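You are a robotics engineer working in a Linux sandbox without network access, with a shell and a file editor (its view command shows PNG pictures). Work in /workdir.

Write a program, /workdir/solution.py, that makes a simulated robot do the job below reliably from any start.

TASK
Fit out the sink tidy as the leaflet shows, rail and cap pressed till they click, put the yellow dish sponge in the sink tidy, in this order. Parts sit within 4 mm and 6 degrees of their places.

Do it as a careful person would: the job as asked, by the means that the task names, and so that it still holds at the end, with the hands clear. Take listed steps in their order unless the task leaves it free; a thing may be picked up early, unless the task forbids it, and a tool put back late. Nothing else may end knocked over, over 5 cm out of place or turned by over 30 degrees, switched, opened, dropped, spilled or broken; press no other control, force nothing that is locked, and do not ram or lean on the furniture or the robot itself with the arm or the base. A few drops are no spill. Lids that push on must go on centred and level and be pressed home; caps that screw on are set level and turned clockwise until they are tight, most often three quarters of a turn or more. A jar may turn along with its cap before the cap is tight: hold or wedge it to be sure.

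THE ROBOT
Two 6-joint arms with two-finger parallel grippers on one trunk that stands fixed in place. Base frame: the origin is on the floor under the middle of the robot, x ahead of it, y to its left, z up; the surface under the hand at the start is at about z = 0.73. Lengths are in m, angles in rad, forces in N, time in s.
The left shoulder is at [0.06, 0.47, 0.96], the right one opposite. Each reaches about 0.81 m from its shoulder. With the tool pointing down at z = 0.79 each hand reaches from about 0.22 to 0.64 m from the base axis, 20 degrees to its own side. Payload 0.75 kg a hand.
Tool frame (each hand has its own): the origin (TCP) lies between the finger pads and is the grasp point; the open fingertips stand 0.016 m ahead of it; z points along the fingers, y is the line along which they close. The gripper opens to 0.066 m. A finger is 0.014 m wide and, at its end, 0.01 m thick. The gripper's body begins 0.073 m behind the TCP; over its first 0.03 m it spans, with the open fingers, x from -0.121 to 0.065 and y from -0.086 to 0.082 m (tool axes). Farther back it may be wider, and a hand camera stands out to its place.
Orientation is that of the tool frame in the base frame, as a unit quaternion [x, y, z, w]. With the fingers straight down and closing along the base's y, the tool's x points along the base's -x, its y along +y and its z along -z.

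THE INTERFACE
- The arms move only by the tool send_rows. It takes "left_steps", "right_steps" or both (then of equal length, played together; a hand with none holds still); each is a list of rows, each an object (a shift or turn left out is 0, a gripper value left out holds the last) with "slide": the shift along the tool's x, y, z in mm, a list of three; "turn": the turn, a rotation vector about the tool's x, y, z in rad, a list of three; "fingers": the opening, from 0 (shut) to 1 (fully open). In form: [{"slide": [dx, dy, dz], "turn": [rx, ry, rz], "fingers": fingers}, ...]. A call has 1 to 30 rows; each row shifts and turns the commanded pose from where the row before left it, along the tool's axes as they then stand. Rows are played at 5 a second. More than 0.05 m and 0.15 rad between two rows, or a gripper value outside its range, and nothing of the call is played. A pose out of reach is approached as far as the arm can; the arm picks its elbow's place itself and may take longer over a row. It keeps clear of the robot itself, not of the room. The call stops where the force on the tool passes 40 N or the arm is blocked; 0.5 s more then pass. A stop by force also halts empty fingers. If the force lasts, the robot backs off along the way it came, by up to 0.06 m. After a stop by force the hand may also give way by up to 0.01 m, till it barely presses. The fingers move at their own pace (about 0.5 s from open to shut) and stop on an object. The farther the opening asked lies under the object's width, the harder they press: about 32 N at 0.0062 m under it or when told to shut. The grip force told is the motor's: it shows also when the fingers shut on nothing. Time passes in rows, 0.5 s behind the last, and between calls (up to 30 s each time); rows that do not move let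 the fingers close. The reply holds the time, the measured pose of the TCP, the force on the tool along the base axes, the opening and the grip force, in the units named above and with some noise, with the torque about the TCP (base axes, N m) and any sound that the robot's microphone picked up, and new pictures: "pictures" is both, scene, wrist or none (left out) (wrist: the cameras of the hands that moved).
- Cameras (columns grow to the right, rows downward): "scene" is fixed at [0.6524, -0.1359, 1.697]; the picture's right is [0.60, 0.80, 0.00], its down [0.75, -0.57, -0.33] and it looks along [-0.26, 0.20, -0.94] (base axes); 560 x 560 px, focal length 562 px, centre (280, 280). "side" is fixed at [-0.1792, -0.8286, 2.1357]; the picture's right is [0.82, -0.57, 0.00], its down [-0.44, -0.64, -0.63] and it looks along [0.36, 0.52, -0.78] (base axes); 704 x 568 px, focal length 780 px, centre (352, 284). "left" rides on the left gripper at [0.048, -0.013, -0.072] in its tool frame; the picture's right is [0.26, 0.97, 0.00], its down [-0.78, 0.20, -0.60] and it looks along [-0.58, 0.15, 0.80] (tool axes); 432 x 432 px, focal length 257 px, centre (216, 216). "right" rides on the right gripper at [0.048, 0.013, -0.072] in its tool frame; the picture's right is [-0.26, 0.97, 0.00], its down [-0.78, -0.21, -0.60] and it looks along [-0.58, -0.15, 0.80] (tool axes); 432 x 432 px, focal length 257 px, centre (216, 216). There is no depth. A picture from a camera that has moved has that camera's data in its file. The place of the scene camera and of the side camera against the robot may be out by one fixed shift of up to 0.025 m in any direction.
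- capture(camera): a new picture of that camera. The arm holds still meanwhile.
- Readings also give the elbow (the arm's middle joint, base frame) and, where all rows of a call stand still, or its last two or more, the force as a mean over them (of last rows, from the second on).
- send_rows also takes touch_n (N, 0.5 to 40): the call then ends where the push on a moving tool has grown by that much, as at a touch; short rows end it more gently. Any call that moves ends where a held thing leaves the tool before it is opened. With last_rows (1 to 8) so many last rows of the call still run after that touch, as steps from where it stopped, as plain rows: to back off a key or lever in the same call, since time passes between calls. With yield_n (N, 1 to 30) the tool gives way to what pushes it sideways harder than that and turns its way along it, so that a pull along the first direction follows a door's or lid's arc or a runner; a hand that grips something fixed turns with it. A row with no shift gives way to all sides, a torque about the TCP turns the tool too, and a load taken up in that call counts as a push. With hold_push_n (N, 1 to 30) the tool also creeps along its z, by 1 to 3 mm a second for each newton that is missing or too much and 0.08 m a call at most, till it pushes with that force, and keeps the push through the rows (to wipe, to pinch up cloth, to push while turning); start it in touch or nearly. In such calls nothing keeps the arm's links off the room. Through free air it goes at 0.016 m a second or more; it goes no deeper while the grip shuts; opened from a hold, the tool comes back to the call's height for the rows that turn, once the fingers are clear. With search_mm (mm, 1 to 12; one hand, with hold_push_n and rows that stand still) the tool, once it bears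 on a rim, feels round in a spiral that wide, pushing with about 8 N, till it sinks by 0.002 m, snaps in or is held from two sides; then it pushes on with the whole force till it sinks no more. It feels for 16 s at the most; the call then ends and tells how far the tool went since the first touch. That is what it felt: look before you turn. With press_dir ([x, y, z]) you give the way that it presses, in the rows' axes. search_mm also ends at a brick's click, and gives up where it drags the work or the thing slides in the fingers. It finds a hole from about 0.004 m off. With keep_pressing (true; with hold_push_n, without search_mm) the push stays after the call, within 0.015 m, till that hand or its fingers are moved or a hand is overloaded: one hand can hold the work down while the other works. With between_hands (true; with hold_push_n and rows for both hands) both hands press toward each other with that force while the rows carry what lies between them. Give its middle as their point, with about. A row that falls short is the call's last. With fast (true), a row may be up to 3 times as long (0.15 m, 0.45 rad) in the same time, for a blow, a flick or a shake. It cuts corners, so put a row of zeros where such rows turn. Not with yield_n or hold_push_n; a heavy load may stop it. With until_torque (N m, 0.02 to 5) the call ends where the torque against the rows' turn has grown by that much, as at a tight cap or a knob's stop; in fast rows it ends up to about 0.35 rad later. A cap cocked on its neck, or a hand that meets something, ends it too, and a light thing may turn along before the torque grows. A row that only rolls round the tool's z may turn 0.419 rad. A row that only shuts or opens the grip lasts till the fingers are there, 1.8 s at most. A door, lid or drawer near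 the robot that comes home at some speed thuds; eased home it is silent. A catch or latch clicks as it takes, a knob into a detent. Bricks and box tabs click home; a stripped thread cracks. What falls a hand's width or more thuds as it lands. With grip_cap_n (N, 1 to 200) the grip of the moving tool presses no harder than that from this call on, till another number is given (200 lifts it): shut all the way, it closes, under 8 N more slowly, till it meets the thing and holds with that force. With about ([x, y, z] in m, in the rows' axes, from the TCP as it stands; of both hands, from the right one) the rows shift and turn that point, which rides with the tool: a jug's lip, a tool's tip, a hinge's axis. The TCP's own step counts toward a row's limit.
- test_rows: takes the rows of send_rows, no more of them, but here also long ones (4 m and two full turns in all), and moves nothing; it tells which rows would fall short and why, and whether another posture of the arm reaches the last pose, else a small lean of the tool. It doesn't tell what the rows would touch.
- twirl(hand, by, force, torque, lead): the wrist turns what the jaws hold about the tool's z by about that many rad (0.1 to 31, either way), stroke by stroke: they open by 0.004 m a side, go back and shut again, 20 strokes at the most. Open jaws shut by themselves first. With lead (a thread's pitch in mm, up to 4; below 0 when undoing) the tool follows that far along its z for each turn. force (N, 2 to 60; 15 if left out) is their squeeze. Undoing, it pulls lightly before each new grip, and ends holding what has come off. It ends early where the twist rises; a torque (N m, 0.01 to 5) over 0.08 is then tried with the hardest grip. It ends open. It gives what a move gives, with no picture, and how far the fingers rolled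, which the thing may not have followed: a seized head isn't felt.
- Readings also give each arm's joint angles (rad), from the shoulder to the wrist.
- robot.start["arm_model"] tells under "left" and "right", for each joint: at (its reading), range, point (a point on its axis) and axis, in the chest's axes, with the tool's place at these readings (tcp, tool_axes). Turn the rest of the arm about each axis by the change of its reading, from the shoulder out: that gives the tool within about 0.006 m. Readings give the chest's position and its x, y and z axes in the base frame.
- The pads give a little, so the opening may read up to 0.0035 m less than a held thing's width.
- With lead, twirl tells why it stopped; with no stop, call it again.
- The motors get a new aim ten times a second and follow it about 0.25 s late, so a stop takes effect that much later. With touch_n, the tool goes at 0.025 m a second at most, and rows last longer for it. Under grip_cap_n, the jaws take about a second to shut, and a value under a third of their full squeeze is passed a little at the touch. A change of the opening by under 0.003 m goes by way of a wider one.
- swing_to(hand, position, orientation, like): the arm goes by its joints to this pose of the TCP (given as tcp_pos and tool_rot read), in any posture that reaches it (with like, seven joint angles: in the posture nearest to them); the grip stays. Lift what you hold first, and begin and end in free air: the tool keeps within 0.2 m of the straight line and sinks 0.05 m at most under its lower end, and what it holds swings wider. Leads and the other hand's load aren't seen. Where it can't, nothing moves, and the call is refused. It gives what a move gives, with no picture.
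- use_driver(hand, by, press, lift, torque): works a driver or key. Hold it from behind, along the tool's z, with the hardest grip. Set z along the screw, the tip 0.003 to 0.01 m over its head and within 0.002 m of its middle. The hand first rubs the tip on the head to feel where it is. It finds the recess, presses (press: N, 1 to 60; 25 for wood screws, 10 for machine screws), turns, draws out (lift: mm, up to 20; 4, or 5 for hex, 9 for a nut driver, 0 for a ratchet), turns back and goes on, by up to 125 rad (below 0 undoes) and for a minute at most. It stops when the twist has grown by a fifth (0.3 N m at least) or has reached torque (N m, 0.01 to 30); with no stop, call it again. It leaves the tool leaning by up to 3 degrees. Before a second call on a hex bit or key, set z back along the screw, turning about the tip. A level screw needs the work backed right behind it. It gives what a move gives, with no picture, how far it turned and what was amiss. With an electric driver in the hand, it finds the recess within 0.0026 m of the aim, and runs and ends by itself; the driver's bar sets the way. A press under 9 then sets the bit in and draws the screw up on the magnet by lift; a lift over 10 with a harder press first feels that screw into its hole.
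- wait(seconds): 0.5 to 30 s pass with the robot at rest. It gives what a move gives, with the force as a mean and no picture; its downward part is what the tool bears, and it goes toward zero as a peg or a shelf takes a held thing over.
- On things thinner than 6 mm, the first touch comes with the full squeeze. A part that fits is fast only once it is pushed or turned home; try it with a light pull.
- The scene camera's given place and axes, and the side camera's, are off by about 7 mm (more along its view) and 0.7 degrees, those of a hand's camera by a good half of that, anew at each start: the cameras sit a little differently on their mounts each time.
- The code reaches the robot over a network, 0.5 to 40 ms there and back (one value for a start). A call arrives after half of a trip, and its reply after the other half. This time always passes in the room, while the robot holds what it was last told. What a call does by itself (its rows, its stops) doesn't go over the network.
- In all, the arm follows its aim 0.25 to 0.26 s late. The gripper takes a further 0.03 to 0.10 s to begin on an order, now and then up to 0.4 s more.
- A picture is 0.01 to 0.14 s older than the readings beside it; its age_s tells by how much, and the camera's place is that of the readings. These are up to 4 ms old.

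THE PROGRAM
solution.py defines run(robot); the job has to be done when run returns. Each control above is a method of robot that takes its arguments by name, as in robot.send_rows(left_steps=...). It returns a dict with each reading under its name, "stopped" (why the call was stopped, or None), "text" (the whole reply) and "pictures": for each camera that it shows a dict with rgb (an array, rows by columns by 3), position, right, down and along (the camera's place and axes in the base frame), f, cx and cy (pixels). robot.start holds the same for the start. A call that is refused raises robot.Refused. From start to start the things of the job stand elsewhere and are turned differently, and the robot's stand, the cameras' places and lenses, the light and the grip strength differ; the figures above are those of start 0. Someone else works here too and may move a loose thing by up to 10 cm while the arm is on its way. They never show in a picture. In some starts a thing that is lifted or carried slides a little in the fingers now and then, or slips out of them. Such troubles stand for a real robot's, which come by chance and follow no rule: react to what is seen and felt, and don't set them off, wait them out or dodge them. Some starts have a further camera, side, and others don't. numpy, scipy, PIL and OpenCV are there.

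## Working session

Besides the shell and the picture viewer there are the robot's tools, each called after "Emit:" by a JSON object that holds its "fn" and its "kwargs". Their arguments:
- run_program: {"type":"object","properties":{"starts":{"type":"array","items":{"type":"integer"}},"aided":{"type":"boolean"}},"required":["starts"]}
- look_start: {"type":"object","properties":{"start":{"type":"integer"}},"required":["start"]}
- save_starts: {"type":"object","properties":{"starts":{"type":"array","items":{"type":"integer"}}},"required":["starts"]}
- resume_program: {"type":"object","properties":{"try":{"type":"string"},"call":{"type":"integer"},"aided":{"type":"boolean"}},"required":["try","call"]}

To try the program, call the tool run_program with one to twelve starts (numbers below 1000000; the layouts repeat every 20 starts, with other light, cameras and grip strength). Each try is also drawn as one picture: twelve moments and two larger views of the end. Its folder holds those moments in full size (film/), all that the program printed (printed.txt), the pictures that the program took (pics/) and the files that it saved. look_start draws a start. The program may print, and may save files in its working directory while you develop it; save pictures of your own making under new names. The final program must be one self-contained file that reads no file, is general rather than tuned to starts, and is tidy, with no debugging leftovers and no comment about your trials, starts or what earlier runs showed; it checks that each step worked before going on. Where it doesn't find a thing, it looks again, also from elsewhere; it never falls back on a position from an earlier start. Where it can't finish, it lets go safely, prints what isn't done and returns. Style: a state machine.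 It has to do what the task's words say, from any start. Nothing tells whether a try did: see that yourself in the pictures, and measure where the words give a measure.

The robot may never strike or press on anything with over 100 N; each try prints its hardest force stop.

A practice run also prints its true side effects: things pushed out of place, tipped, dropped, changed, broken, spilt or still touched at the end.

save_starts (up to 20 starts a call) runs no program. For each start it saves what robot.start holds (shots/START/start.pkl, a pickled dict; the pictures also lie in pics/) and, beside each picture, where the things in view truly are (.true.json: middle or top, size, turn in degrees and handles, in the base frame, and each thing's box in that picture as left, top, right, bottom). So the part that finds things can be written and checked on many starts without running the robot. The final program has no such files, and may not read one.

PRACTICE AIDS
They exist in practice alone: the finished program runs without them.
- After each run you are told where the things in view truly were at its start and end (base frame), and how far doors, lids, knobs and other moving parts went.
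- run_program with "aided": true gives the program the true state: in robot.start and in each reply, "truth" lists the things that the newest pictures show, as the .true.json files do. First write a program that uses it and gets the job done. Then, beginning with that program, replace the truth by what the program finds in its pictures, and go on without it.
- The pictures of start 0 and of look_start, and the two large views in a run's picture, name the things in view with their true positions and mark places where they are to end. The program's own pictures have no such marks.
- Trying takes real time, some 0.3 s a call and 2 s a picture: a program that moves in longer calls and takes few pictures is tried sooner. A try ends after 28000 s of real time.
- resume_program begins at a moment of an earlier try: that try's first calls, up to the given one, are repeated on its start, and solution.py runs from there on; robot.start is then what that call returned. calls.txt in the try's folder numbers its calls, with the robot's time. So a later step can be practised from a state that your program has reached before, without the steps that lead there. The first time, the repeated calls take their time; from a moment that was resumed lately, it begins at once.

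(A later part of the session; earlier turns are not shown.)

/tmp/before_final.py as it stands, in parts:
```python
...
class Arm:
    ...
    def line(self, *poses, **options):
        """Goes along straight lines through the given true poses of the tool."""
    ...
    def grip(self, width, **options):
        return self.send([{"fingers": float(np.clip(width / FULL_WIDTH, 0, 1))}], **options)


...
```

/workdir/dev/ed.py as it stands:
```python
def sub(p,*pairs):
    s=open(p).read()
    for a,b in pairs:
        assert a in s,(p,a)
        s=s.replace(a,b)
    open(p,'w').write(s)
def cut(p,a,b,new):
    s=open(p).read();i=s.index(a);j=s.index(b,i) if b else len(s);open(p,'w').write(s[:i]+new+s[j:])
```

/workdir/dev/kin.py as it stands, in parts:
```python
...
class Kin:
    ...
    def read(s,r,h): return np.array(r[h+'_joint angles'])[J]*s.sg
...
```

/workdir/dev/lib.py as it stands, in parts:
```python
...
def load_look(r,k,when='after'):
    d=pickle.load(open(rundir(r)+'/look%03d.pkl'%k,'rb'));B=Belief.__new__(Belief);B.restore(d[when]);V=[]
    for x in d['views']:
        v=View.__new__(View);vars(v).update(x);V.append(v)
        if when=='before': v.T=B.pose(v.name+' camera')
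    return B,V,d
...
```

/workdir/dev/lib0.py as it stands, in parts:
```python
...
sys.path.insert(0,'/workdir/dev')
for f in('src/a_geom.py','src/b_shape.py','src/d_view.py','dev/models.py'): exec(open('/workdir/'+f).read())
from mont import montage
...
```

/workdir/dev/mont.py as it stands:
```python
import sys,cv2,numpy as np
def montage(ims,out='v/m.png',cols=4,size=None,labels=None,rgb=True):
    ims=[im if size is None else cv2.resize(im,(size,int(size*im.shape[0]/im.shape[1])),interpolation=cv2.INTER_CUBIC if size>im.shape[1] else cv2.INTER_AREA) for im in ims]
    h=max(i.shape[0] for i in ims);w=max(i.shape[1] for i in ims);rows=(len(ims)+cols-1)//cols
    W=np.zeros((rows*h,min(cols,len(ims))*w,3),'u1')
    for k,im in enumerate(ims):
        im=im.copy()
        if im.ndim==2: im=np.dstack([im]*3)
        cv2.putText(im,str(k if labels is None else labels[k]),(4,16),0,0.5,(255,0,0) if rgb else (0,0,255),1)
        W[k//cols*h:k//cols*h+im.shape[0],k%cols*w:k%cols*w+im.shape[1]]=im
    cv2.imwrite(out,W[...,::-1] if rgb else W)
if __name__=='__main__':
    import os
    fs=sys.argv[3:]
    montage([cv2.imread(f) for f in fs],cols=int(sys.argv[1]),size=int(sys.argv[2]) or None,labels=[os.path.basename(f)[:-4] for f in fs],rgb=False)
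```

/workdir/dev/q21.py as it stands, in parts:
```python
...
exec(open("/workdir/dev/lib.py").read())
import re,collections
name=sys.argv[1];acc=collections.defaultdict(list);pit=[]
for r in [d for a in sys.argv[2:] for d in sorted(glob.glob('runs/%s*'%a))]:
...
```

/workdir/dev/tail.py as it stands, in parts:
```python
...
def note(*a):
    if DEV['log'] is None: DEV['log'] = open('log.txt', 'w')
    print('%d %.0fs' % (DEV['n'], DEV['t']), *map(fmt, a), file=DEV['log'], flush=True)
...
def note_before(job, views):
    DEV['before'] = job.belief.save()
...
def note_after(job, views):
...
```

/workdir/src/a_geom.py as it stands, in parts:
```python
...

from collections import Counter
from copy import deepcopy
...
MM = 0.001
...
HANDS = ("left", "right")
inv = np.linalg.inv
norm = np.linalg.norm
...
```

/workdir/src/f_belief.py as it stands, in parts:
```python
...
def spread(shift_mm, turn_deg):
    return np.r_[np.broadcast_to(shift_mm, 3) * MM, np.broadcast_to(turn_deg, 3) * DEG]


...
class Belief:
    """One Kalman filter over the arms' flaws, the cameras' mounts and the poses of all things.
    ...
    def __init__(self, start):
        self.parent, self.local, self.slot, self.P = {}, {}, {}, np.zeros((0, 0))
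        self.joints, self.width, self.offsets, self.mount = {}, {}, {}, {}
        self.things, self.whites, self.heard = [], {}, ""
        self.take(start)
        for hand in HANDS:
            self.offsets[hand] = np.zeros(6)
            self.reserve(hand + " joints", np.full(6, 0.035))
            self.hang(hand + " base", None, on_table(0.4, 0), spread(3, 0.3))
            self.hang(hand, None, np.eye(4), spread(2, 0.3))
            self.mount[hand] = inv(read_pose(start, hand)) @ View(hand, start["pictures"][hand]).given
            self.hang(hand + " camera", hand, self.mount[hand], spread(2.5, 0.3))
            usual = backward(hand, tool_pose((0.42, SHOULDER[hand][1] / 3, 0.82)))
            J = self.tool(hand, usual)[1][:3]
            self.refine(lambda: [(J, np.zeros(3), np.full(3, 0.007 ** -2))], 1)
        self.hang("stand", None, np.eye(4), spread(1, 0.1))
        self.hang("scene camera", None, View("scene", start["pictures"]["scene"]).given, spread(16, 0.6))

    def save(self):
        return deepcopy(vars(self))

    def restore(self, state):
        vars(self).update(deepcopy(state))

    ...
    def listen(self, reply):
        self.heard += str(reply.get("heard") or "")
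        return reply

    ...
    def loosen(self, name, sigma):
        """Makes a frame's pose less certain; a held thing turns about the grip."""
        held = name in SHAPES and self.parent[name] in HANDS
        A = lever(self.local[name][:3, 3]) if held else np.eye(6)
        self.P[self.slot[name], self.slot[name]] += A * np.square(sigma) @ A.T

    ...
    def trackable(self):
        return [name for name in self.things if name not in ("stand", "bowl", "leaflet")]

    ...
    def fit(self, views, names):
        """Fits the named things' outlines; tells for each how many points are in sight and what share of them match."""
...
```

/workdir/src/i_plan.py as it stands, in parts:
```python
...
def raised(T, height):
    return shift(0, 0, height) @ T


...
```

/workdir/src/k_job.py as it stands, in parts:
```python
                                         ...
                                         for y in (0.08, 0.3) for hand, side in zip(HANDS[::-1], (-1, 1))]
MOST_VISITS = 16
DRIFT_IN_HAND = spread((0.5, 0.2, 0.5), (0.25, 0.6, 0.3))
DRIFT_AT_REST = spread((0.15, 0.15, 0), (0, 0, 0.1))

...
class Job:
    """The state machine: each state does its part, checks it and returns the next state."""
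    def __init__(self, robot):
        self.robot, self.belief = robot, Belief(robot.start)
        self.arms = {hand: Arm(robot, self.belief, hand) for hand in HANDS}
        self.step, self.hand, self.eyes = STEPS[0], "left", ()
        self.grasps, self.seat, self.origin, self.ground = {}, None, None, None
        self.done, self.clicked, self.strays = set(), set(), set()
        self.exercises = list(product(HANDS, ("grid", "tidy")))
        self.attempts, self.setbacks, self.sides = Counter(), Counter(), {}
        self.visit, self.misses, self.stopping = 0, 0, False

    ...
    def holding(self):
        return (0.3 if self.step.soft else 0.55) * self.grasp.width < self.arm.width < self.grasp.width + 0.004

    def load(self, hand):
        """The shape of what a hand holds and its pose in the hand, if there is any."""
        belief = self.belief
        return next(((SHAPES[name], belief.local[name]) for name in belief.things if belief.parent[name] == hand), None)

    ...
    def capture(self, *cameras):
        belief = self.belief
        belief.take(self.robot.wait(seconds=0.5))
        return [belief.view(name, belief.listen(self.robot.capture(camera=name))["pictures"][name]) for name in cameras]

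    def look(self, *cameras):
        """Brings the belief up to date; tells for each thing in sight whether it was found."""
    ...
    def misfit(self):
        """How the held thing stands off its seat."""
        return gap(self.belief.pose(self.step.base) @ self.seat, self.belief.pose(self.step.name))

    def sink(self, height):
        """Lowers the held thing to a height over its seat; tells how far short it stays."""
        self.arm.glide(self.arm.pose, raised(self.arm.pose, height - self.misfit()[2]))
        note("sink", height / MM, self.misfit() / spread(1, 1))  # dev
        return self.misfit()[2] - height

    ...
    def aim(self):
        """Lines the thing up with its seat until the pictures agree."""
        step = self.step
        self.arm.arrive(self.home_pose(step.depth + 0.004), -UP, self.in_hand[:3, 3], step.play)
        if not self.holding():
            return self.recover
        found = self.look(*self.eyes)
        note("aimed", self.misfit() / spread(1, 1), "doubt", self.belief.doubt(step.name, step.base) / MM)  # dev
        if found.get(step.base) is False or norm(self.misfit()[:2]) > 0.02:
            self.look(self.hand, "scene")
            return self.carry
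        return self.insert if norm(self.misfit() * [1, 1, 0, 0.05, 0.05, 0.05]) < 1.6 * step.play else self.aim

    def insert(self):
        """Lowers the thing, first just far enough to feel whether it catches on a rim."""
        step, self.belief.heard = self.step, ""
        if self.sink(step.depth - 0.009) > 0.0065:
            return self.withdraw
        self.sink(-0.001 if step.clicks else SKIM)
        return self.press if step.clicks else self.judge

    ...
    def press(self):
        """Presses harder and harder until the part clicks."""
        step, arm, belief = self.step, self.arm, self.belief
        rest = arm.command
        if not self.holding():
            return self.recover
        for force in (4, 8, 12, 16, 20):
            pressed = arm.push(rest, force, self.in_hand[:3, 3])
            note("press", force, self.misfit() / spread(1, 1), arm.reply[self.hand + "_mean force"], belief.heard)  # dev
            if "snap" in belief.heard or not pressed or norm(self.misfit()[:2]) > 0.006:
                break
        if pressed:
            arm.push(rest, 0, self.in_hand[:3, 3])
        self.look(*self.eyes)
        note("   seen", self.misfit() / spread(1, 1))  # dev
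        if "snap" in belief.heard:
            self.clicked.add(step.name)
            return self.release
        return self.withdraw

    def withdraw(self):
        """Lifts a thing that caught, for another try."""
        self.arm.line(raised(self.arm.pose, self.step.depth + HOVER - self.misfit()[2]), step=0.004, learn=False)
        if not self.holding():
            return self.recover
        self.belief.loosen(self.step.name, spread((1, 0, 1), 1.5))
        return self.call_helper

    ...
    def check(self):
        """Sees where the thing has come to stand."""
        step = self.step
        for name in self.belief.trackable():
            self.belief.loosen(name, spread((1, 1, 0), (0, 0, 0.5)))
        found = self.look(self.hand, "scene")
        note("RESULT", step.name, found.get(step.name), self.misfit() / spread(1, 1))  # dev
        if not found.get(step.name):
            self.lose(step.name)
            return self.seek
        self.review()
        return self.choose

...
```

```bash
cd /workdir && grep -c -i -E "snap|click" runs/029_start101/calls.txt; grep -E " press (16|20) " runs/*/log.txt | cut -c1-140; python3 - <<'E'
import glob,re,collections,numpy as np
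D=collections.defaultdict(list)
for f in sorted(glob.glob('runs/02[0-9]*/log.txt')):
    name=None;last=None;snap=False
    for l in open(f):
        w=l.split()
        if len(w)<4: continue
        if w[2]=='STATE' and w[3]=='insert': name=w[4];snap=False;last=None
        if name in('rail','cap') and w[2] in('sink','press','seen'):
            z=float(l[l.index('[')+1:l.index(']')].split()[2])
            if w[2]=='press' and 'snap' in l: D[name,'force'].append(float(w[3]));D[name,'before'].append(last);D[name,'after'].append(z);D[name,'jump'].append(z-last);snap=True
            if w[2]=='seen' and snap: D[name,'seen'].append(z)
            last=z
for k,v in D.items(): print(k,len(v),collections.Counter(v) if k[1]=='force' else np.percentile(v,[0,5,25,50,75,95,100]).round(1))
E
```

```text
0
runs/013_start0/log.txt:90 135s press 20 [1.7 -48.9 -23.3 -10.6 -4.1 5.5] [1.12, 4.37, 8.79]
runs/013_start0/log.txt:181 282s press 20 [-0.7 -0.1 0.2 -0.3 -0.1 0.5] [-3.32, -3.44, 20.32]
runs/016_start0/log.txt:126 215s press 16 [3.0 -2.5 1.9 -0.7 -1.6 0.5] [8.13, 11.66, 22.0] []
runs/016_start0/log.txt:127 217s press 20 [3.3 -2.8 1.9 -0.8 -1.8 0.5] [1.73, 3.88, 22.68] []
runs/018_start5/log.txt:147 241s press 16 [1.9 -6.5 -2.1 -1.9 -2.1 1.5] [-3.7, -1.66, 18.39] []
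runs/018_start5/log.txt:148 243s press 20 [2.0 -7.7 -2.5 -2.3 -2.3 1.8] [5.58, 8.64, 22.3] []
runs/018_start5/log.txt:169 286s press 16 [-15.2 -19.7 -37.3 -6.2 0.6 3.3] [1.92, 3.51, 8.71] []
runs/018_start5/log.txt:170 288s press 20 [-16.9 -19.6 -38.7 -6.7 0.2 3.7] [1.85, 4.94, 11.94] []
runs/022_start34/log.txt:123 219s press 16 [-6.5 2.6 -7.4 1.0 2.0 -1.1] [3.95, 4.25, 16.84] 
runs/022_start34/log.txt:154 273s press 16 [-7.8 0.2 -8.0 0.7 2.3 -1.4] [3.44, 2.3, 14.93] 
runs/022_start34/log.txt:203 359s press 16 [-7.5 0.0 -7.8 0.4 2.5 -1.9] [4.66, 5.17, 14.85] 
runs/029_start101/log.txt:231 363s press 16 [-0.1 0.7 -1.1 0.6 -0.1 -0.1] [2.16, 0.75, 19.84] 
runs/029_start101/log.txt:232 364s press 20 [-0.2 0.5 -3.2 0.5 -0.1 -0.1] [2.71, 1.69, 21.33] 
('rail', 'force') 88 Counter({4.0: 88})
('rail', 'before') 88 [-0.9 -0.6  0.   0.6  1.2  1.8  8.9]
('rail', 'after') 88 [-1.1 -0.8 -0.4  0.   0.5  1.1  1.8]
('rail', 'jump') 88 [-9.6 -1.6 -1.  -0.1 -0.1  0.   0.4]
('rail', 'seen') 88 [-1.  -0.7 -0.2  0.2  0.5  1.1  1.4]
('cap', 'force') 73 Counter({8.0: 37, 4.0: 36})
('cap', 'before') 73 [-0.8 -0.6 -0.1  0.2  0.7  1.4  1.6]
('cap', 'after') 73 [-1.8 -1.5 -1.1 -0.9 -0.5  0.1  0.7]
('cap', 'jump') 73 [-2.4 -1.6 -1.3 -1.  -0.9 -0.7 -0.3]
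('cap', 'seen') 80 [-1.7 -1.2 -0.6 -0.4  0.1  0.6  3.2]
```

```bash
cd /workdir && sed -n 172,190p runs/013_start0/log.txt | cut -c1-150; echo; sed -n 116,150p runs/016_start0/log.txt | grep -v -E "arrive|look#" | cut -c1-150; python3 - <<'E'
import pickle,glob
for f in ['runs/013_start0/calls.pkl','runs/016_start0/calls.pkl']:
    try:
        C=pickle.load(open(f,'rb'))
        print(f,[(i+1,r.get('heard')) for i,(k,kw,r) in enumerate(C) if r.get('heard')])
    except Exception as e: print(e)
E
```

```text
129 198s   support tidy 341/84 block 83/100 rail 259/62 grid 486/96 bottle 275/86 cap 10/100
129 198s   look#31 left right bottle [-4.4 0.7 0.3] 0
129 198s    seen [-1.1 2.0 25.0 0.1 0.4 -0.2]
130 202s insert 0.00 [-1.2 1.7 2.3 0.1 0.3 -0.3]
132 202s   support tidy 314/80 block 81/100 rail 239/56 grid 510/98 bottle 277/72 cap 11/100
132 202s   refind rail 0 237 0.58
132 202s   refind rail 0.10 239 0.62
132 202s   look#32 left right bottle [-3.8 0.6 -0.5] 0
132 202s    seen [-0.6 2.0 2.2 0.1 0.3 -0.4]
132 202s STATE press bottle right
133 207s press 3 [-1.4 1.4 2.2 0.1 0.3 -0.2] [1.74, 3.19, 6.21]
134 208s eased [-2.1 0.8 3.2 -0.2 0.5 -0.2]
134 208s STATE release bottle right
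136 212s STATE check bottle right
139 212s   support tidy 391/82 block 183/100 rail 312/58 sponge 22/95 grid 801/98 bottle 191/81 brush 14/100 cap 19/94
139 212s   refind rail 0 309 0.38
139 212s   refind rail 0.10 316 0.83
139 212s   look#33 scene left right bottle [-4.8 0.8 0.7] 0
139 212s RESULT bottle [-1.5 1.0 2.4 -0.2 0.4 -0.3]

87 147s TEXT taken 
87 147s   support tidy 163/95 block 175/95 rail 188/94 sponge 22/100 grid 360/99 bottle 103/100 cap 13/84
87 147s STATE take rail right
91 153s TEXT taken 
91 153s   support tidy 23/91 block 135/97 rail 166/92 grid 79/91 bottle 72/98
98 163s TEXT taken 
98 163s   support tidy 17/100 block 153/97 rail 174/91 grid 50/96 bottle 58/100
100 165s TEXT taken 
100 165s   support tidy 11/100 block 230/99 rail 219/89 grid 42/90 bottle 28/96
100 165s before shut [-1.0 -2.0 0.8 0.1 -0.1 -0.1]
101 167s width 13.90
101 167s STATE lift rail right
103 170s TEXT taken 
104 170s TEXT taken 
104 170s   support tidy 177/94 block 189/20 rail 217/82 sponge 22/100 grid 276/100 bottle 50/96 brush 10/100 cap 13/84
104 170s   refind block 0 189 0.21
104 170s   refind block 0.10 226 1.00
104 170s STATE carry rail right
105 178s STATE watch rail right
106 178s TEXT taken 
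107 178s TEXT taken 
107 178s   support tidy 134/93 block 77/100 rail 231/81 sponge 22/100 grid 215/100 bottle 40/97 brush 15/100 cap 13/84
107 178s viewpoint 1.41 [0.546 0.228 0.855]
107 178s tight route -0.01
108 186s STATE aim rail right
109 186s TEXT taken 
runs/013_start0/calls.pkl [(179, 'snap')]
runs/016_start0/calls.pkl [(120, 'snap'), (227, 'snap')]
```

```bash
cd /workdir && python3 - <<'E'
exec(open('dev/ed.py').read())
sub('src/k_job.py',
("""        if "snap" in belief.heard:
            self.clicked.add(step.name)
            return self.release
        return self.withdraw
""","""        if "snap" not in belief.heard:
            return self.tug
        self.fast.add(step.name)
        return self.release

    def tug(self):
        \"\"\"Tries with a light pull whether a part is fast though no click was heard: its base then comes along.\"\"\"
        step, arm, belief = self.step, self.arm, self.belief
        down, pressed = arm.pose, self.misfit()[2]
        arm.line(raised(down, TUG), step=0.002, learn=False)
        if not self.holding():
            return self.recover
        views = self.capture(*self.eyes, "scene")
        before, pulled = belief.save(), self.misfit()[2]
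        note_before(self, views)  # dev
        belief.loosen(step.base, spread((2, 2, 5), (2, 2, 0.5)))
        belief.loosen(step.name, spread(0.5, 1.5))
        belief.fit(views, belief.trackable())
        loose = self.misfit()[2] > (pressed + pulled) / 2
        note("tug", pressed / MM, pulled / MM, self.misfit() / spread(1, 1), loose)  # dev
        note_after(self, views)  # dev
        belief.restore(before)
        if loose:
            return self.withdraw
        arm.line(down, step=0.002, learn=False)
        belief.loosen(step.base, spread((3, 3, 0), (0, 0, 1)))
        self.look(*self.eyes)
        self.fast.add(step.name)
        return self.release
"""),
("self.clicked","self.fast"),
("MOST_VISITS = 16\n","MOST_VISITS = 16\nTUG = 0.009\n"))
E
grep -n "self.fast" src/k_job.py; cat dev/stress.py | head -40
cat > dev/deaf.py <<'E'
# deaf: no sound reaches the program; the first press of each part stops short so that it is still loose
def _listen(self, reply): return reply
Belief.listen = _listen
_insert, _seen = Job.insert, set()
def insert(self):
    if self.step.clicks and self.step.name not in _seen:
        _seen.add(self.step.name)
        self.sink(0.0045); self.look(*self.eyes); note('SHORT')
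        return self.tug
    return _insert(self)
Job.insert = insert
E
./build dev dev/deaf.py
```

```text
29:        self.done, self.fast, self.strays = set(), set(), set()
84:                     and (step.name in self.fast or not step.clicks)}
310:        self.fast.discard(step.name)
439:        self.fast.add(step.name)
464:        self.fast.add(step.name)


class Stress(Job):
    WHICH = ('grid', 'rail', 'bottle', 'cap', 'brush', 'sponge')
    def __init__(s, robot):
        super().__init__(robot)
        s.rng = np.random.default_rng(int(abs(sum(robot.start['left_tcp_pos']) + sum(robot.start['right_tcp_pos'])) * 1e5))
        s.when = {n: ('lift' if s.rng.random() < 0.6 else 'carry') for n in s.WHICH}
        s.abandoned = set()
    def drop(s):
        del s.when[s.step.name]
        note('DROP', s.step.name, apply(s.belief.pose(s.step.name), SHAPES[s.step.name].middle))
        s.arm.send([{'fingers': min(1, (s.grasp.width + 0.004) / FULL_WIDTH)}] * 6)
        s.arm.grip(0)
    def lift(s):
        if s.when.get(s.step.name) == 'lift':
            s.arm.line(raised(s.arm.pose, s.rng.uniform(0.025, 0.055)), step=0.008); s.drop()
            if not s.holding(): return s.recover
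        return super().lift()
    def travel(s, hand, q):
        if s.load(hand) and s.when.get(s.step.name) == 'carry':
            path = Room(s.belief, hand).route(q, s.load(hand))
            if path is not None:
                qs = [p for a, b in zip([s.arms[hand].q] + list(path), path) for p in between(hand, a, b, 0.02)]
                s.arms[hand].follow(qs[:1 + int(len(qs) * s.rng.uniform(0.1, 0.8))], step=0.025); s.drop()
                return False
        return super().travel(hand, q)
    def review(s):
        return [t for t in super().review() if t.name not in s.abandoned]
    def seek(s):
        r = super().seek()
        if r == s.give_up and s.ground is not None and all(t.name in s.belief.things or t.name in s.abandoned for t in STEPS): return s.choose
        return r
    def let_go(s):
        super().let_go()
        lost = [t.name for t in STEPS if t.name not in s.belief.things and t.name not in s.abandoned]
        todo = lost or [t.name for t in s.review()][:1]
        if not todo: return None
        note('ABANDON', *todo); s.abandoned.update(todo + ['cap'] * ('bottle' in todo)); s.stopping = False
        return s.choose
2136 lines
```

Emit:
{"fn": "run_program", "kwargs": {"starts": [100,101,102,105,108,111]}}

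```text
start 100: the program ran to its end; ended at 1002 s after 606 calls; force stops 0; side effects: none; picture: runs/030_start100/film.png
truly, at the start (base frame, m): sink tidy middle [0.382, 0.051, 0.748], turned -88.0 degrees; drain grid middle [0.56, 0.046, 0.76], turned -83.0 degrees; soap bottle middle [0.382, -0.184, 0.783], turned -16.0 degrees; pot brush middle [0.382, -0.292, 0.769], turned -169.0 degrees; cloth rail middle [0.514, -0.19, 0.799], turned -60.0 degrees; soap cap middle [0.299, -0.135, 0.743], turned 103.0 degrees; dish sponge middle [0.455, 0.321, 0.75]; sink tidy top [0.373, 0.081, 0.741], turned -88.0 degrees; steel bowl middle [0.454, 0.363, 0.767], turned -89.0 degrees; dish sponge middle [0.453, 0.405, 0.75]; leaflet middle [0.758, 0.13, 0.863], turned -87.0 degrees; rail block middle [0.514, -0.19, 0.75], turned -60.0 degrees
truly, at the end (base frame, m): sink tidy middle [0.38, 0.048, 0.748], turned -88.0 degrees; drain grid middle [0.372, 0.078, 0.765], turned -87.0 degrees; soap bottle middle [0.407, -0.048, 0.788], turned -96.0 degrees; pot brush middle [0.345, -0.048, 0.774], turned 26.0 degrees; cloth rail middle [0.444, 0.081, 0.8], turned -88.0 degrees; soap cap middle [0.407, -0.048, 0.846], turned 158.0 degrees; dish sponge middle [0.371, 0.078, 0.757]; sink tidy top [0.371, 0.079, 0.741], turned -88.0 degrees; dish sponge middle [0.453, 0.405, 0.75]; steel bowl middle [0.454, 0.363, 0.767], turned -89.0 degrees
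The brush is no longer in the fingers.
The tidy is fitted out and the sponge is in it.

start 101: the program ran to its end; ended at 846 s after 516 calls; force stops 0; side effects: none; picture: runs/030_start101/film.png
truly, at the start (base frame, m): sink tidy middle [0.383, -0.138, 0.748], turned -86.0 degrees; drain grid middle [0.585, -0.045, 0.76], turned 85.0 degrees; soap bottle middle [0.319, -0.343, 0.783], turned 93.0 degrees; pot brush middle [0.514, -0.234, 0.769], turned -104.0 degrees; cloth rail middle [0.603, -0.346, 0.799], turned -93.0 degrees; soap cap middle [0.515, -0.441, 0.743], turned 4.0 degrees; dish sponge middle [0.436, 0.163, 0.75]; sink tidy top [0.373, -0.108, 0.741], turned -86.0 degrees; steel bowl middle [0.432, 0.205, 0.767], turned -83.0 degrees; dish sponge middle [0.427, 0.246, 0.75]; rail block middle [0.603, -0.346, 0.75], turned -93.0 degrees; leaflet middle [0.779, -0.057, 0.863], turned -91.0 degrees
truly, at the end (base frame, m): sink tidy middle [0.38, -0.139, 0.748], turned -86.0 degrees; drain grid middle [0.368, -0.109, 0.765], turned 94.0 degrees; soap bottle middle [0.409, -0.234, 0.788], turned -70.0 degrees; pot brush middle [0.347, -0.236, 0.774], turned -73.0 degrees; cloth rail middle [0.443, -0.104, 0.799], turned -86.0 degrees; soap cap middle [0.409, -0.234, 0.846], turned 150.0 degrees; dish sponge middle [0.366, -0.097, 0.757]; sink tidy top [0.37, -0.109, 0.741], turned -86.0 degrees; dish sponge middle [0.427, 0.246, 0.75]; steel bowl middle [0.432, 0.205, 0.767], turned -83.0 degrees
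The tidy is fitted out and the sponge is in it.

start 102: the program ran to its end; ended at 1225 s after 808 calls; force stops 0; side effects: none; picture: runs/030_start102/film.png
truly, at the start (base frame, m): sink tidy middle [0.353, 0.044, 0.748], turned -94.0 degrees; drain grid middle [0.519, 0.09, 0.76], turned -90.0 degrees; soap bottle middle [0.287, -0.173, 0.783], turned -168.0 degrees; pot brush middle [0.666, -0.216, 0.769], turned -129.0 degrees; cloth rail middle [0.513, -0.187, 0.799], turned -68.0 degrees; soap cap middle [0.313, -0.318, 0.743], turned -173.0 degrees; dish sponge middle [0.403, 0.328, 0.75]; sink tidy top [0.348, 0.076, 0.741], turned -94.0 degrees; rail block middle [0.513, -0.187, 0.75], turned -68.0 degrees; steel bowl middle [0.393, 0.369, 0.767], turned -77.0 degrees; dish sponge middle [0.384, 0.41, 0.75]
truly, at the end (base frame, m): sink tidy middle [0.354, 0.046, 0.748], turned -94.0 degrees; drain grid middle [0.349, 0.076, 0.765], turned -95.0 degrees; soap bottle middle [0.367, -0.051, 0.788], turned -37.0 degrees; pot brush middle [0.666, -0.216, 0.769], turned -129.0 degrees; cloth rail middle [0.422, 0.072, 0.799], turned -94.0 degrees; soap cap middle [0.313, -0.321, 0.743], turned -110.0 degrees; dish sponge middle [0.403, 0.328, 0.75]; sink tidy top [0.349, 0.077, 0.741], turned -94.0 degrees; dish sponge middle [0.384, 0.41, 0.75]; steel bowl middle [0.393, 0.369, 0.767], turned -77.0 degrees
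The grid is no longer in the fingers.
Not done: bottle, cap, brush, sponge

start 105: the program ran to its end; ended at 1074 s after 712 calls; force stops 0; side effects: none; picture: runs/030_start105/film.png
truly, at the start (base frame, m): sink tidy middle [0.438, 0.107, 0.748], turned -101.0 degrees; drain grid middle [0.615, 0.149, 0.76], turned -92.0 degrees; soap bottle middle [0.414, -0.144, 0.783], turned -69.0 degrees; pot brush middle [0.546, -0.158, 0.769], turned -59.0 degrees; cloth rail middle [0.648, -0.158, 0.799], turned -85.0 degrees; soap cap middle [0.496, -0.236, 0.743], turned 14.0 degrees; dish sponge middle [0.491, 0.381, 0.75]; sink tidy top [0.435, 0.139, 0.741], turned -101.0 degrees; steel bowl middle [0.493, 0.423, 0.767], turned -92.0 degrees; dish sponge middle [0.494, 0.465, 0.75]
truly, at the end (base frame, m): sink tidy middle [0.437, 0.107, 0.748], turned -101.0 degrees; drain grid middle [0.434, 0.14, 0.765], turned -100.0 degrees; soap bottle middle [0.438, 0.009, 0.788], turned 88.0 degrees; pot brush middle [0.546, -0.158, 0.769], turned -59.0 degrees; cloth rail middle [0.507, 0.125, 0.799], turned -101.0 degrees; soap cap middle [0.498, -0.234, 0.743], turned 25.0 degrees; dish sponge middle [0.491, 0.381, 0.75]; sink tidy top [0.434, 0.139, 0.741], turned -101.0 degrees; steel bowl middle [0.493, 0.423, 0.767], turned -92.0 degrees; dish sponge middle [0.494, 0.465, 0.75]
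Not done: bottle, cap, brush, sponge

start 108: the program ran to its end; ended at 1081 s after 669 calls; force stops 0; side effects: none; picture: runs/030_start108/film.png
truly, at the start (base frame, m): sink tidy middle [0.381, -0.093, 0.748], turned -80.0 degrees; drain grid middle [0.562, -0.057, 0.76], turned -85.0 degrees; soap bottle middle [0.353, -0.367, 0.783], turned 55.0 degrees; pot brush middle [0.316, -0.287, 0.769], turned 97.0 degrees; cloth rail middle [0.571, -0.293, 0.799], turned -54.0 degrees; soap cap middle [0.386, -0.446, 0.743], turned 162.0 degrees; dish sponge middle [0.471, 0.167, 0.75]; sink tidy top [0.367, -0.064, 0.741], turned -80.0 degrees; rail block middle [0.571, -0.293, 0.75], turned -54.0 degrees; steel bowl middle [0.462, 0.208, 0.767], turned -79.0 degrees; dish sponge middle [0.454, 0.249, 0.75]; leaflet middle [0.766, -0.051, 0.863], turned -91.0 degrees
truly, at the end (base frame, m): sink tidy middle [0.383, -0.096, 0.748], turned -78.0 degrees; drain grid middle [0.366, -0.067, 0.765], turned -78.0 degrees; soap bottle middle [0.424, -0.183, 0.788], turned -53.0 degrees; pot brush middle [0.363, -0.197, 0.774], turned 82.0 degrees; cloth rail middle [0.44, -0.052, 0.8], turned 102.0 degrees; soap cap middle [0.424, -0.183, 0.846], turned -85.0 degrees; dish sponge middle [0.371, -0.066, 0.757]; sink tidy top [0.368, -0.067, 0.741], turned -78.0 degrees; dish sponge middle [0.454, 0.249, 0.75]; steel bowl middle [0.462, 0.208, 0.767], turned -79.0 degrees; rail block middle [0.571, -0.293, 0.75], turned -54.0 degrees
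The tidy is fitted out and the sponge is in it.

start 111: the program ran to its end; ended at 960 s after 574 calls; force stops 0; side effects: none; picture: runs/030_start111/film.png
truly, at the start (base frame, m): sink tidy middle [0.34, -0.084, 0.748], turned 76.0 degrees; drain grid middle [0.53, -0.03, 0.76], turned 90.0 degrees; soap bottle middle [0.395, -0.289, 0.783], turned -134.0 degrees; pot brush middle [0.273, -0.308, 0.769], turned -162.0 degrees; cloth rail middle [0.56, -0.25, 0.799], turned -86.0 degrees; soap cap middle [0.484, -0.357, 0.743], turned -122.0 degrees; dish sponge middle [0.422, 0.204, 0.75]; sink tidy top [0.34, -0.116, 0.741], turned 76.0 degrees; steel bowl middle [0.415, 0.245, 0.767], turned -80.0 degrees; dish sponge middle [0.408, 0.287, 0.75]; rail block middle [0.56, -0.25, 0.75], turned -86.0 degrees; leaflet middle [0.722, 0.012, 0.863], turned -89.0 degrees
truly, at the end (base frame, m): sink tidy middle [0.325, -0.084, 0.748], turned 73.0 degrees; drain grid middle [0.325, -0.116, 0.765], turned 73.0 degrees; soap bottle middle [0.331, 0.014, 0.788], turned 145.0 degrees; pot brush middle [0.391, -0.005, 0.774], turned -165.0 degrees; cloth rail middle [0.254, -0.094, 0.799], turned 73.0 degrees; soap cap middle [0.331, 0.014, 0.846], turned 8.0 degrees; dish sponge middle [0.328, -0.102, 0.757]; sink tidy top [0.324, -0.116, 0.741], turned 73.0 degrees; dish sponge middle [0.408, 0.287, 0.75]; steel bowl middle [0.415, 0.245, 0.767], turned -80.0 degrees
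The tidy is fitted out and the sponge is in it.
```

```bash
cd /workdir; python3 dev/sum.py 030; for s in 100 101 102 105 108 111; do echo == $s; grep -A1 -E "SHORT| tug |TEXT heard|STATE tug" runs/030_start$s/log.txt | grep -E "SHORT|s tug |heard|look#" | sed -e 's/look#\([0-9]*\).*/L\1/' | awk '{printf "%s%s", $0, ($3 ~ /^L/ ? "\n" : " ; ")}' | cut -c1-200 | head -24; done
```

```text
100 | gri/l 1.1 | rai/r WITHDRAW@147 0.7 | bot/r 1.6 | cap/r WITHDRAW@280 0.3 | bru/r SLIP@352 | bot/r 2.6 det | bru/r 2.0 det 0.7 0.6 | spo/l 0.8 END 1002s 913s
101 | gri/r MOVED@48 grid RETREAT@48 1.3 | rai/r WITHDRAW@157 WITHDRAW@189 2.6 | bot/r 1.6 | cap/r WITHDRAW@325 0.4 | bot/r 0.9 | bru/r 0.9 | spo/l 29.3 END 846s 779s
102 | gri/l SLIP@53 1.1 | rai/r WITHDRAW@176 1.9 | bot/r 1.5 | cap/r WITHDRAW@321 WITHDRAW@353 WITHDRAW@381 WITHDRAW@410 WITHDRAW@442 WITHDRAW@470 WITHDRAW@498 WITHDRAW@530 WITHDRAW@558 WITHDRAW@587 WITHDRAW@624 WITHDRAW@652 WITHDRAW@680 WITHDRAW@720 WITHDRAW@748 WITHDRAW@776 GIVE_UP@782 2.1 GIVE_UP@807 END 1225s 1236s
105 MOVED@35 grid | gri/l 1.1 | rai/r WITHDRAW@132 0.8 | bot/r 0.8 | cap/r WITHDRAW@267 WITHDRAW@296 WITHDRAW@324 WITHDRAW@355 WITHDRAW@383 WITHDRAW@414 WITHDRAW@442 WITHDRAW@473 WITHDRAW@502 WITHDRAW@530 WITHDRAW@561 WITHDRAW@589 WITHDRAW@617 WITHDRAW@645 WITHDRAW@676 GIVE_UP@688 aim3 3.0 GIVE_UP@711 END 1074s 1056s
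108 | gri/r 1.2 | rai/r WITHDRAW@135 WITHDRAW@166 WITHDRAW@194 WITHDRAW@225 WITHDRAW@259 WITHDRAW@290 WITHDRAW@321 WITHDRAW@349 1.3 | bot/r 1.7 | cap/r WITHDRAW@494 1.0 | bot/r 1.2 | bru/r 1.3 | spo/l 19.6 END 1080s 1053s
111 | gri/r 0.7 | rai/r WITHDRAW@139 WITHDRAW@176 WITHDRAW@192 WITHDRAW@232 WITHDRAW@264 1.7 | bot/r 2.0 | cap/r WITHDRAW@414 0.3 | bru/r 0.9 | spo/l 29.6 END 960s 922s
== 100
142 219s SHORT ; 147 225s tug 5.44 13.16 [0.0 -1.8 13.5 -0.7 -0.4 0.2] True ; 147 225s   L24
162 249s TEXT heard snap ; 176 268s tug 0.05 0.36 [0.2 -1.7 -0.0 -0.2 -0.4 -0.3] False ; 176 268s   L28
177 274s TEXT heard pop ; 276 420s SHORT ; 280 425s tug 3.87 11.24 [-1.7 -0.7 11.4 -0.4 0.9 0.1] True ; 280 425s   L48
306 465s TEXT heard snap ; 318 479s tug -0.39 6.78 [-0.3 0.5 0.6 -2.5 -0.2 0.3] False ; 318 479s   L52
== 101
152 237s SHORT ; 157 243s tug 4.08 12.98 [0.4 -1.8 13.0 -0.5 -0.4 -0.0] True ; 157 243s   L27
175 273s TEXT heard snap ; 185 290s TEXT heard pop ; 189 291s tug -2.11 6.08 [0.4 -1.5 7.2 -0.3 -0.1 -0.0] True ; 189 291s   L31
204 316s TEXT heard snap ; 218 334s tug -0.99 1.05 [-0.1 -1.4 -0.7 -0.1 -0.0 0.0] False ; 218 334s   L35
321 494s SHORT ; 325 499s tug 4.23 14.33 [-1.4 0.1 14.8 1.0 -0.4 -0.8] True ; 325 499s   L56
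341 523s TEXT heard snap ; 354 537s tug -0.30 8.39 [0.2 0.4 0.0 -0.3 -1.2 -1.2] False ; 354 537s   L60
== 102
171 259s SHORT ; 176 271s tug 4.69 11.81 [0.2 -1.4 11.5 -0.4 0.1 -0.4] True ; 176 271s   L31
191 299s TEXT heard snap ; 205 321s tug 0.24 2.09 [-0.9 -1.7 1.1 -0.2 -0.2 -0.1] False ; 205 321s   L35
317 503s SHORT ; 321 509s tug 3.85 11.28 [-0.6 -0.9 11.8 0.2 -1.2 0.3] True ; 321 509s   L56
340 536s TEXT heard snap ; 345 544s TEXT heard pop ; 353 551s tug -0.93 9.14 [-1.9 1.0 11.2 0.8 -0.5 -1.3] True ; 353 551s   L60
381 589s tug 0.47 10.88 [-0.2 0.4 11.1 -2.4 -2.7 0.1] True ; 381 589s   L64
410 636s tug -0.20 10.30 [-2.0 2.1 11.0 -1.2 -0.3 -1.0] True ; 410 636s   L68
442 687s tug 0.07 11.89 [-1.4 1.4 12.1 -0.6 -0.9 -0.3] True ; 442 687s   L72
470 728s tug -0.29 12.06 [-0.4 3.0 12.6 -0.5 -0.8 -0.3] True ; 470 728s   L76
498 768s tug 0.46 10.68 [-3.0 0.2 10.6 -1.4 -0.7 0.3] True ; 498 768s   L80
530 816s tug 0.09 9.26 [-2.0 1.5 9.2 -1.0 -1.1 0.4] True ; 530 816s   L84
558 855s tug 0.31 9.78 [-1.9 1.1 9.7 -0.4 -0.6 0.7] True ; 558 855s   L88
575 882s TEXT heard snap ; 579 889s TEXT heard pop ; 587 897s tug -0.22 8.78 [-1.0 2.0 8.9 -0.1 -0.0 -0.5] True ; 587 897s   L92
624 950s tug -0.18 11.82 [-0.5 2.4 12.3 -0.3 -0.7 0.5] True ; 624 950s   L96
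652 990s tug -0.16 11.10 [-1.0 1.3 11.5 -1.0 -1.4 1.1] True ; 652 990s   L100
680 1032s tug 0.10 10.43 [-1.4 1.1 10.6 -0.9 -0.7 -0.0] True ; 680 1032s   L104
720 1093s tug -0.12 11.11 [-1.7 0.9 11.4 -0.7 -0.3 -0.5] True ; 720 1093s   L108
736 1118s TEXT heard snap ; 744 1131s TEXT heard pop ; 748 1132s tug -0.47 9.73 [-1.5 0.9 10.4 -0.9 0.3 -0.3] True ; 748 1132s   L112
776 1173s tug -0.17 9.74 [-1.4 1.8 10.0 -1.6 -0.7 0.1] True ; 776 1173s   L116
== 105
127 198s SHORT ; 132 204s tug 3.08 11.04 [-0.3 -1.1 10.8 -0.0 0.3 -0.1] True ; 132 204s   L24
149 233s TEXT heard snap ; 163 256s tug -0.88 -0.02 [-0.8 -1.2 -1.1 -0.0 0.3 -0.4] False ; 163 256s   L28
263 421s SHORT ; 267 426s tug 3.85 11.85 [-0.6 1.2 10.9 1.5 -0.7 -0.0] True ; 267 426s   L49
284 450s TEXT heard snap ; 288 458s TEXT heard pop ; 296 465s tug -1.45 9.46 [-1.1 1.7 10.1 -0.0 0.2 -0.4] True ; 296 465s   L53
324 500s tug -0.37 8.02 [-0.8 1.7 7.9 -0.6 -0.1 -0.2] True ; 324 500s   L57
355 541s tug -0.55 6.96 [-0.6 1.1 7.0 1.2 0.3 0.1] True ; 355 541s   L61
383 580s tug -0.65 9.54 [-0.5 1.2 9.9 -0.8 0.1 -0.0] True ; 383 580s   L65
403 611s TEXT heard snap ; 410 626s TEXT heard pop ; 414 627s tug -0.35 8.94 [-0.5 1.1 9.2 -0.8 -0.2 -0.4] True ; 414 627s   L69
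442 668s tug -0.66 8.61 [-0.2 1.1 9.0 -0.2 -1.1 1.2] True ; 442 668s   L73
461 699s TEXT heard snap ; 469 714s TEXT heard pop ; 473 715s tug -0.15 8.86 [-1.8 -1.0 9.0 0.0 1.3 -0.4] True ; 473 715s   L77
490 742s TEXT heard snap ; 498 757s TEXT heard pop ; 502 758s tug -0.24 8.94 [-2.3 -1.1 8.9 0.8 0.8 -0.1] True ; 502 758s   L81
518 782s TEXT heard snap ; 526 796s TEXT heard pop ; 530 797s tug -0.23 7.88 [-2.3 -0.8 8.1 -0.3 1.0 0.6] True ; 530 797s   L85
561 845s tug -0.78 10.70 [-1.1 0.5 11.1 0.4 -0.0 -0.2] True ; 561 845s   L89
589 886s tug -0.62 8.14 [-1.5 0.3 8.4 0.2 0.7 0.7] True ; 589 886s   L93
617 926s tug -0.57 7.48 [-1.1 1.1 7.9 1.0 -0.4 0.5] True ; 617 926s   L97
645 966s tug -0.69 9.88 [-0.9 1.3 10.2 1.2 1.0 1.2] True ; 645 966s   L101
676 1011s tug -0.82 11.78 [0.3 0.9 12.3 -0.5 -0.5 0.2] True ; 676 1011s   L105
== 108
130 190s SHORT ; 135 196s tug 5.09 13.10 [0.4 -0.7 13.3 -0.5 -0.1 -0.0] True ; 135 196s   L23
153 223s TEXT heard snap ; 162 237s TEXT heard pop ; 166 238s tug -0.61 6.65 [1.6 -0.4 6.7 -0.2 -1.0 0.2] True ; 166 238s   L27
180 262s TEXT heard snap ; 190 278s TEXT heard pop ; 194 279s tug -0.45 6.82 [0.7 -0.5 6.7 0.0 -1.2 -0.0] True ; 194 279s   L31
211 307s TEXT heard snap ; 221 325s TEXT heard pop ; 225 326s tug -0.47 7.82 [-0.1 -1.1 8.2 0.1 -0.3 0.1] True ; 225 326s   L35
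246 361s TEXT heard snap ; 255 378s TEXT heard pop ; 259 379s tug -0.47 7.64 [0.3 -1.0 7.9 -0.1 -0.4 0.1] True ; 259 379s   L39
276 408s TEXT heard snap ; 286 426s TEXT heard pop ; 290 426s tug -0.38 8.73 [0.6 -0.8 8.5 -0.4 -0.1 -0.1] True ; 290 426s   L43
307 456s TEXT heard snap ; 317 473s TEXT heard pop ; 321 474s tug -0.38 7.87 [0.8 -0.9 7.9 -0.4 -0.7 0.1] True ; 321 474s   L47
335 496s TEXT heard snap ; 345 514s TEXT heard pop ; 349 515s tug -0.40 7.00 [0.9 -1.7 7.0 -0.2 -0.7 -0.0] True ; 349 515s   L51
366 546s TEXT heard snap ; 380 564s tug -0.48 1.26 [0.2 -0.7 -0.1 -0.1 -0.0 0.3] False ; 380 564s   L55
381 571s TEXT heard pop ; 490 747s SHORT ; 494 753s tug 4.78 15.56 [0.2 0.3 14.8 0.4 0.2 -0.7] True ; 494 753s   L76
514 785s TEXT heard snap ; 526 800s tug -0.56 6.33 [-0.4 0.9 0.3 -1.3 0.6 1.3] False ; 526 800s   L80
== 111
134 200s SHORT ; 139 207s tug 4.84 16.87 [-0.6 -1.8 17.4 -1.2 2.9 -0.1] True ; 139 207s   L23
163 246s TEXT heard snap ; 172 260s TEXT heard pop ; 176 261s tug 0.06 10.06 [-0.1 -1.5 10.3 0.2 1.8 -0.1] True ; 176 261s   L27
218 328s TEXT heard snap ; 228 349s TEXT heard pop ; 232 350s tug -0.11 11.67 [-0.3 -1.8 11.8 0.2 2.4 -0.4] True ; 232 350s   L33
251 381s TEXT heard snap ; 260 395s TEXT heard pop ; 264 396s tug 0.07 9.95 [-1.6 -1.8 10.1 -0.0 2.7 -0.1] True ; 264 396s   L37
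287 431s TEXT heard snap ; 301 448s tug 0.11 4.77 [-1.6 -2.0 0.6 -0.1 0.9 -0.1] False ; 301 448s   L42
410 625s SHORT ; 414 631s tug 4.26 13.55 [1.4 1.5 12.8 0.1 -0.1 0.0] True ; 414 631s   L62
434 664s TEXT heard snap ; 446 679s tug -1.03 4.27 [0.0 0.1 -0.5 0.2 -0.5 -0.3] False ; 446 679s   L66
```

```bash
cd /workdir && ./lg 030_start102 336 382 'look#|arrive|support|refind|loose' | cut -c1-130; ./py - <<'E'
exec(open("/workdir/dev/lib.py").read())
for r,ks in (('030_start102',range(54,100,4)),('030_start105',range(47,100,4))):
    o=[]
    for k in ks:
        B,V,d=load_look(r,k)
        o.append('%d:%.1f'%(k,inv(B.local['cap'])[2,3]/MM) if B.parent['cap'] in HANDS else '-')
    print(r,*o)
E
```

```text
337 aimed [0.1 1.0 12.6 0.7 0.2 -0.3] doubt 0.25
337 STATE insert cap right
338 sink 0.50 [-0.1 1.0 1.3 0.8 0.2 -0.3]
339 sink -1.00 [0.3 1.6 1.2 0.9 0.0 -0.2]
339 STATE press cap right
340 TEXT heard snap
340 press 4 [-0.6 0.8 -0.2 1.0 0.4 -0.5] [0.86, -0.83, 9.79] 
341 press 8 [-1.0 0.5 -0.5 1.4 0.9 -1.2] [-0.35, -4.88, 12.71] 
342 press 12 [-2.5 1.0 -3.3 1.8 1.8 -1.8] [2.25, -1.03, 15.1] 
343 press 16 [-4.5 0.6 -6.1 1.8 2.6 -2.3] [1.67, -2.34, 16.63] 
344 press 20 [-4.5 0.6 -6.3 1.9 2.7 -2.5] [4.69, 1.47, 21.69] 
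345 TEXT heard pop
348    seen [-1.1 0.3 -0.9 0.8 -0.9 -0.7]
348 STATE tug cap right
353 tug -0.93 9.14 [-1.9 1.0 11.2 0.8 -0.5 -1.3] True
353 STATE withdraw cap right
354 STATE call_helper cap right
354 watch left 1.82
359 STATE aim cap right
365 aimed [-0.8 -0.4 13.5 0.4 0.6 0.2] doubt 0.23
365 STATE insert cap right
366 sink 0.50 [-0.6 0.5 1.6 0.4 0.5 0.1]
367 sink -1.00 [-0.1 1.3 1.1 0.7 0.5 0.3]
367 STATE press cap right
368 press 4 [-0.2 0.7 0.6 0.7 0.4 -0.2] [-0.53, -3.29, 8.53] 
369 press 8 [-0.8 0.7 0.4 1.1 1.1 -0.6] [0.95, -2.06, 13.0] 
370 press 12 [-2.2 0.7 0.1 1.5 1.5 -1.1] [1.7, -2.72, 16.87] 
371 press 16 [-2.7 0.7 -0.0 1.9 2.1 -1.6] [4.32, 0.83, 21.12] 
372 press 20 [-2.7 0.6 -0.3 2.2 2.5 -2.1] [5.15, 0.77, 25.77] 
376    seen [-0.0 0.5 0.5 -0.3 -3.1 0.3]
376 STATE tug cap right
381 tug 0.47 10.88 [-0.2 0.4 11.1 -2.4 -2.7 0.1] True
381 STATE withdraw cap right
382 STATE call_helper cap right
382 watch left 2.62
030_start102 54:19.8 58:19.7 62:13.4 66:13.7 70:13.5 74:13.8 78:13.5 82:13.9 86:13.8 90:13.9 94:13.3 98:13.5
030_start105 47:18.7 51:18.8 55:14.6 59:14.3 63:14.3 67:14.2 71:14.2 75:14.2 79:14.3 83:14.3 87:14.2 91:14.0 95:14.2 99:14.2
```

```bash
cd /workdir && python3 - <<'E'
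exec(open('dev/ed.py').read())
sub('src/f_belief.py',
('self.things, self.whites, self.heard = [], {}, ""','self.things, self.whites, self.clicked = [], {}, False'),
('''        self.heard += str(reply.get("heard") or "")
        return reply''','''        """Notes whether the last sound of a catch was that of taking or that of letting go."""
        for sound in re.findall("snap|pop", str(reply.get("heard"))):
            self.clicked = sound == "snap"
        return reply'''))
sub('src/a_geom.py',('from collections import Counter','import re\nfrom collections import Counter'))
sub('src/k_job.py',
('step, self.belief.heard = self.step, ""','step, self.belief.clicked = self.step, False'),
('for force in (4, 8, 12, 16, 20):','for force in (4, 8, 10):'),
('"_mean force"], belief.heard)  # dev','"_mean force"], "snap" * belief.clicked)  # dev'),
('if "snap" in belief.heard or not pressed','if belief.clicked or not pressed'),
('''        step = self.step
        for name in self.belief.trackable():
            self.belief.loosen(name, spread((1, 1, 0), (0, 0, 0.5)))
''','''        step = self.step
        if self.belief.clicked:
            self.fast.add(step.name)
        for name in self.belief.trackable():
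            self.belief.loosen(name, spread((1, 1, 0), (0, 0, 0.5)))
'''),
('"""Sees where the thing has come to stand."""','"""Sees where the thing has come to stand, and notes whether its catch has held."""'))
cut('src/k_job.py','        if "snap" not in belief.heard:','    def withdraw(self):','''        return self.release if belief.clicked else self.tug

    def tug(self):
        """Tries with a light pull whether a part is fast though no click was heard: its base then comes along.

        A part that stays loose again and again is let go in its seat, to be taken with a fresh grip.
        """
        step, arm, belief = self.step, self.arm, self.belief
        down, pressed = arm.pose, self.misfit()[:3]
        arm.line(raised(down, TUG), step=0.002, learn=False)
        if not self.holding():
            return self.recover
        views = self.capture(*self.eyes, "scene")
        before, rise = belief.save(), self.misfit()[2] - pressed[2]
        note_before(self, views)  # dev
        belief.loosen(step.base, spread((2, 2, 5), (2, 2, 0.5)))
        belief.loosen(step.name, spread(0.5, 1.5))
        belief.fit(views, belief.trackable())
        came_along = rise > TUG / 3 and self.misfit()[2] - pressed[2] < rise / 2
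        note("tug", pressed / MM, rise / MM, self.misfit() / spread(1, 1), came_along)  # dev
        note_after(self, views)  # dev
        belief.restore(before)
        belief.clicked = came_along
        if not came_along and (self.visit % 3 or norm(pressed) > 0.004):
            return self.withdraw
        arm.line(down, step=0.002, learn=False)
        belief.loosen(step.base, spread((3, 3, 0), (0, 0, 1)))
        self.look(*self.eyes)
        return self.release

''')
E
grep -n "heard" src/*.py
cat > dev/deaf.py <<'E'
# the first click of each part is not heard; on odd draws the first three presses stop short as well
_listen, _state = Belief.listen, dict(name=None, deaf=set(), short=Counter())
def listen(self, reply):
    if 'snap' in str(reply.get('heard')) and _state['name'] not in _state['deaf']:
        _state['deaf'].add(_state['name']); note('UNHEARD'); return reply
    return _listen(self, reply)
Belief.listen = listen
_insert = Job.insert
def insert(self):
    _state['name'] = self.step.name
    odd = int(abs(sum(self.robot.start['left_tcp_pos'])) * 1e4) % 3 == 0
    if self.step.clicks and odd and _state['short'][self.step.name] < 3:
        _state['short'][self.step.name] += 1; self.belief.clicked = False
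        self.sink(0.002); self.look(*self.eyes); note('SHORT')
        return self.release if self.belief.clicked else self.tug
    return _insert(self)
Job.insert = insert
E
./build dev dev/deaf.py
```

```text
src/f_belief.py:59:        for sound in re.findall("snap|pop", str(reply.get("heard"))):
src/k_job.py:440:        """Tries with a light pull whether a part is fast though no click was heard: its base then comes along.
2147 lines
```

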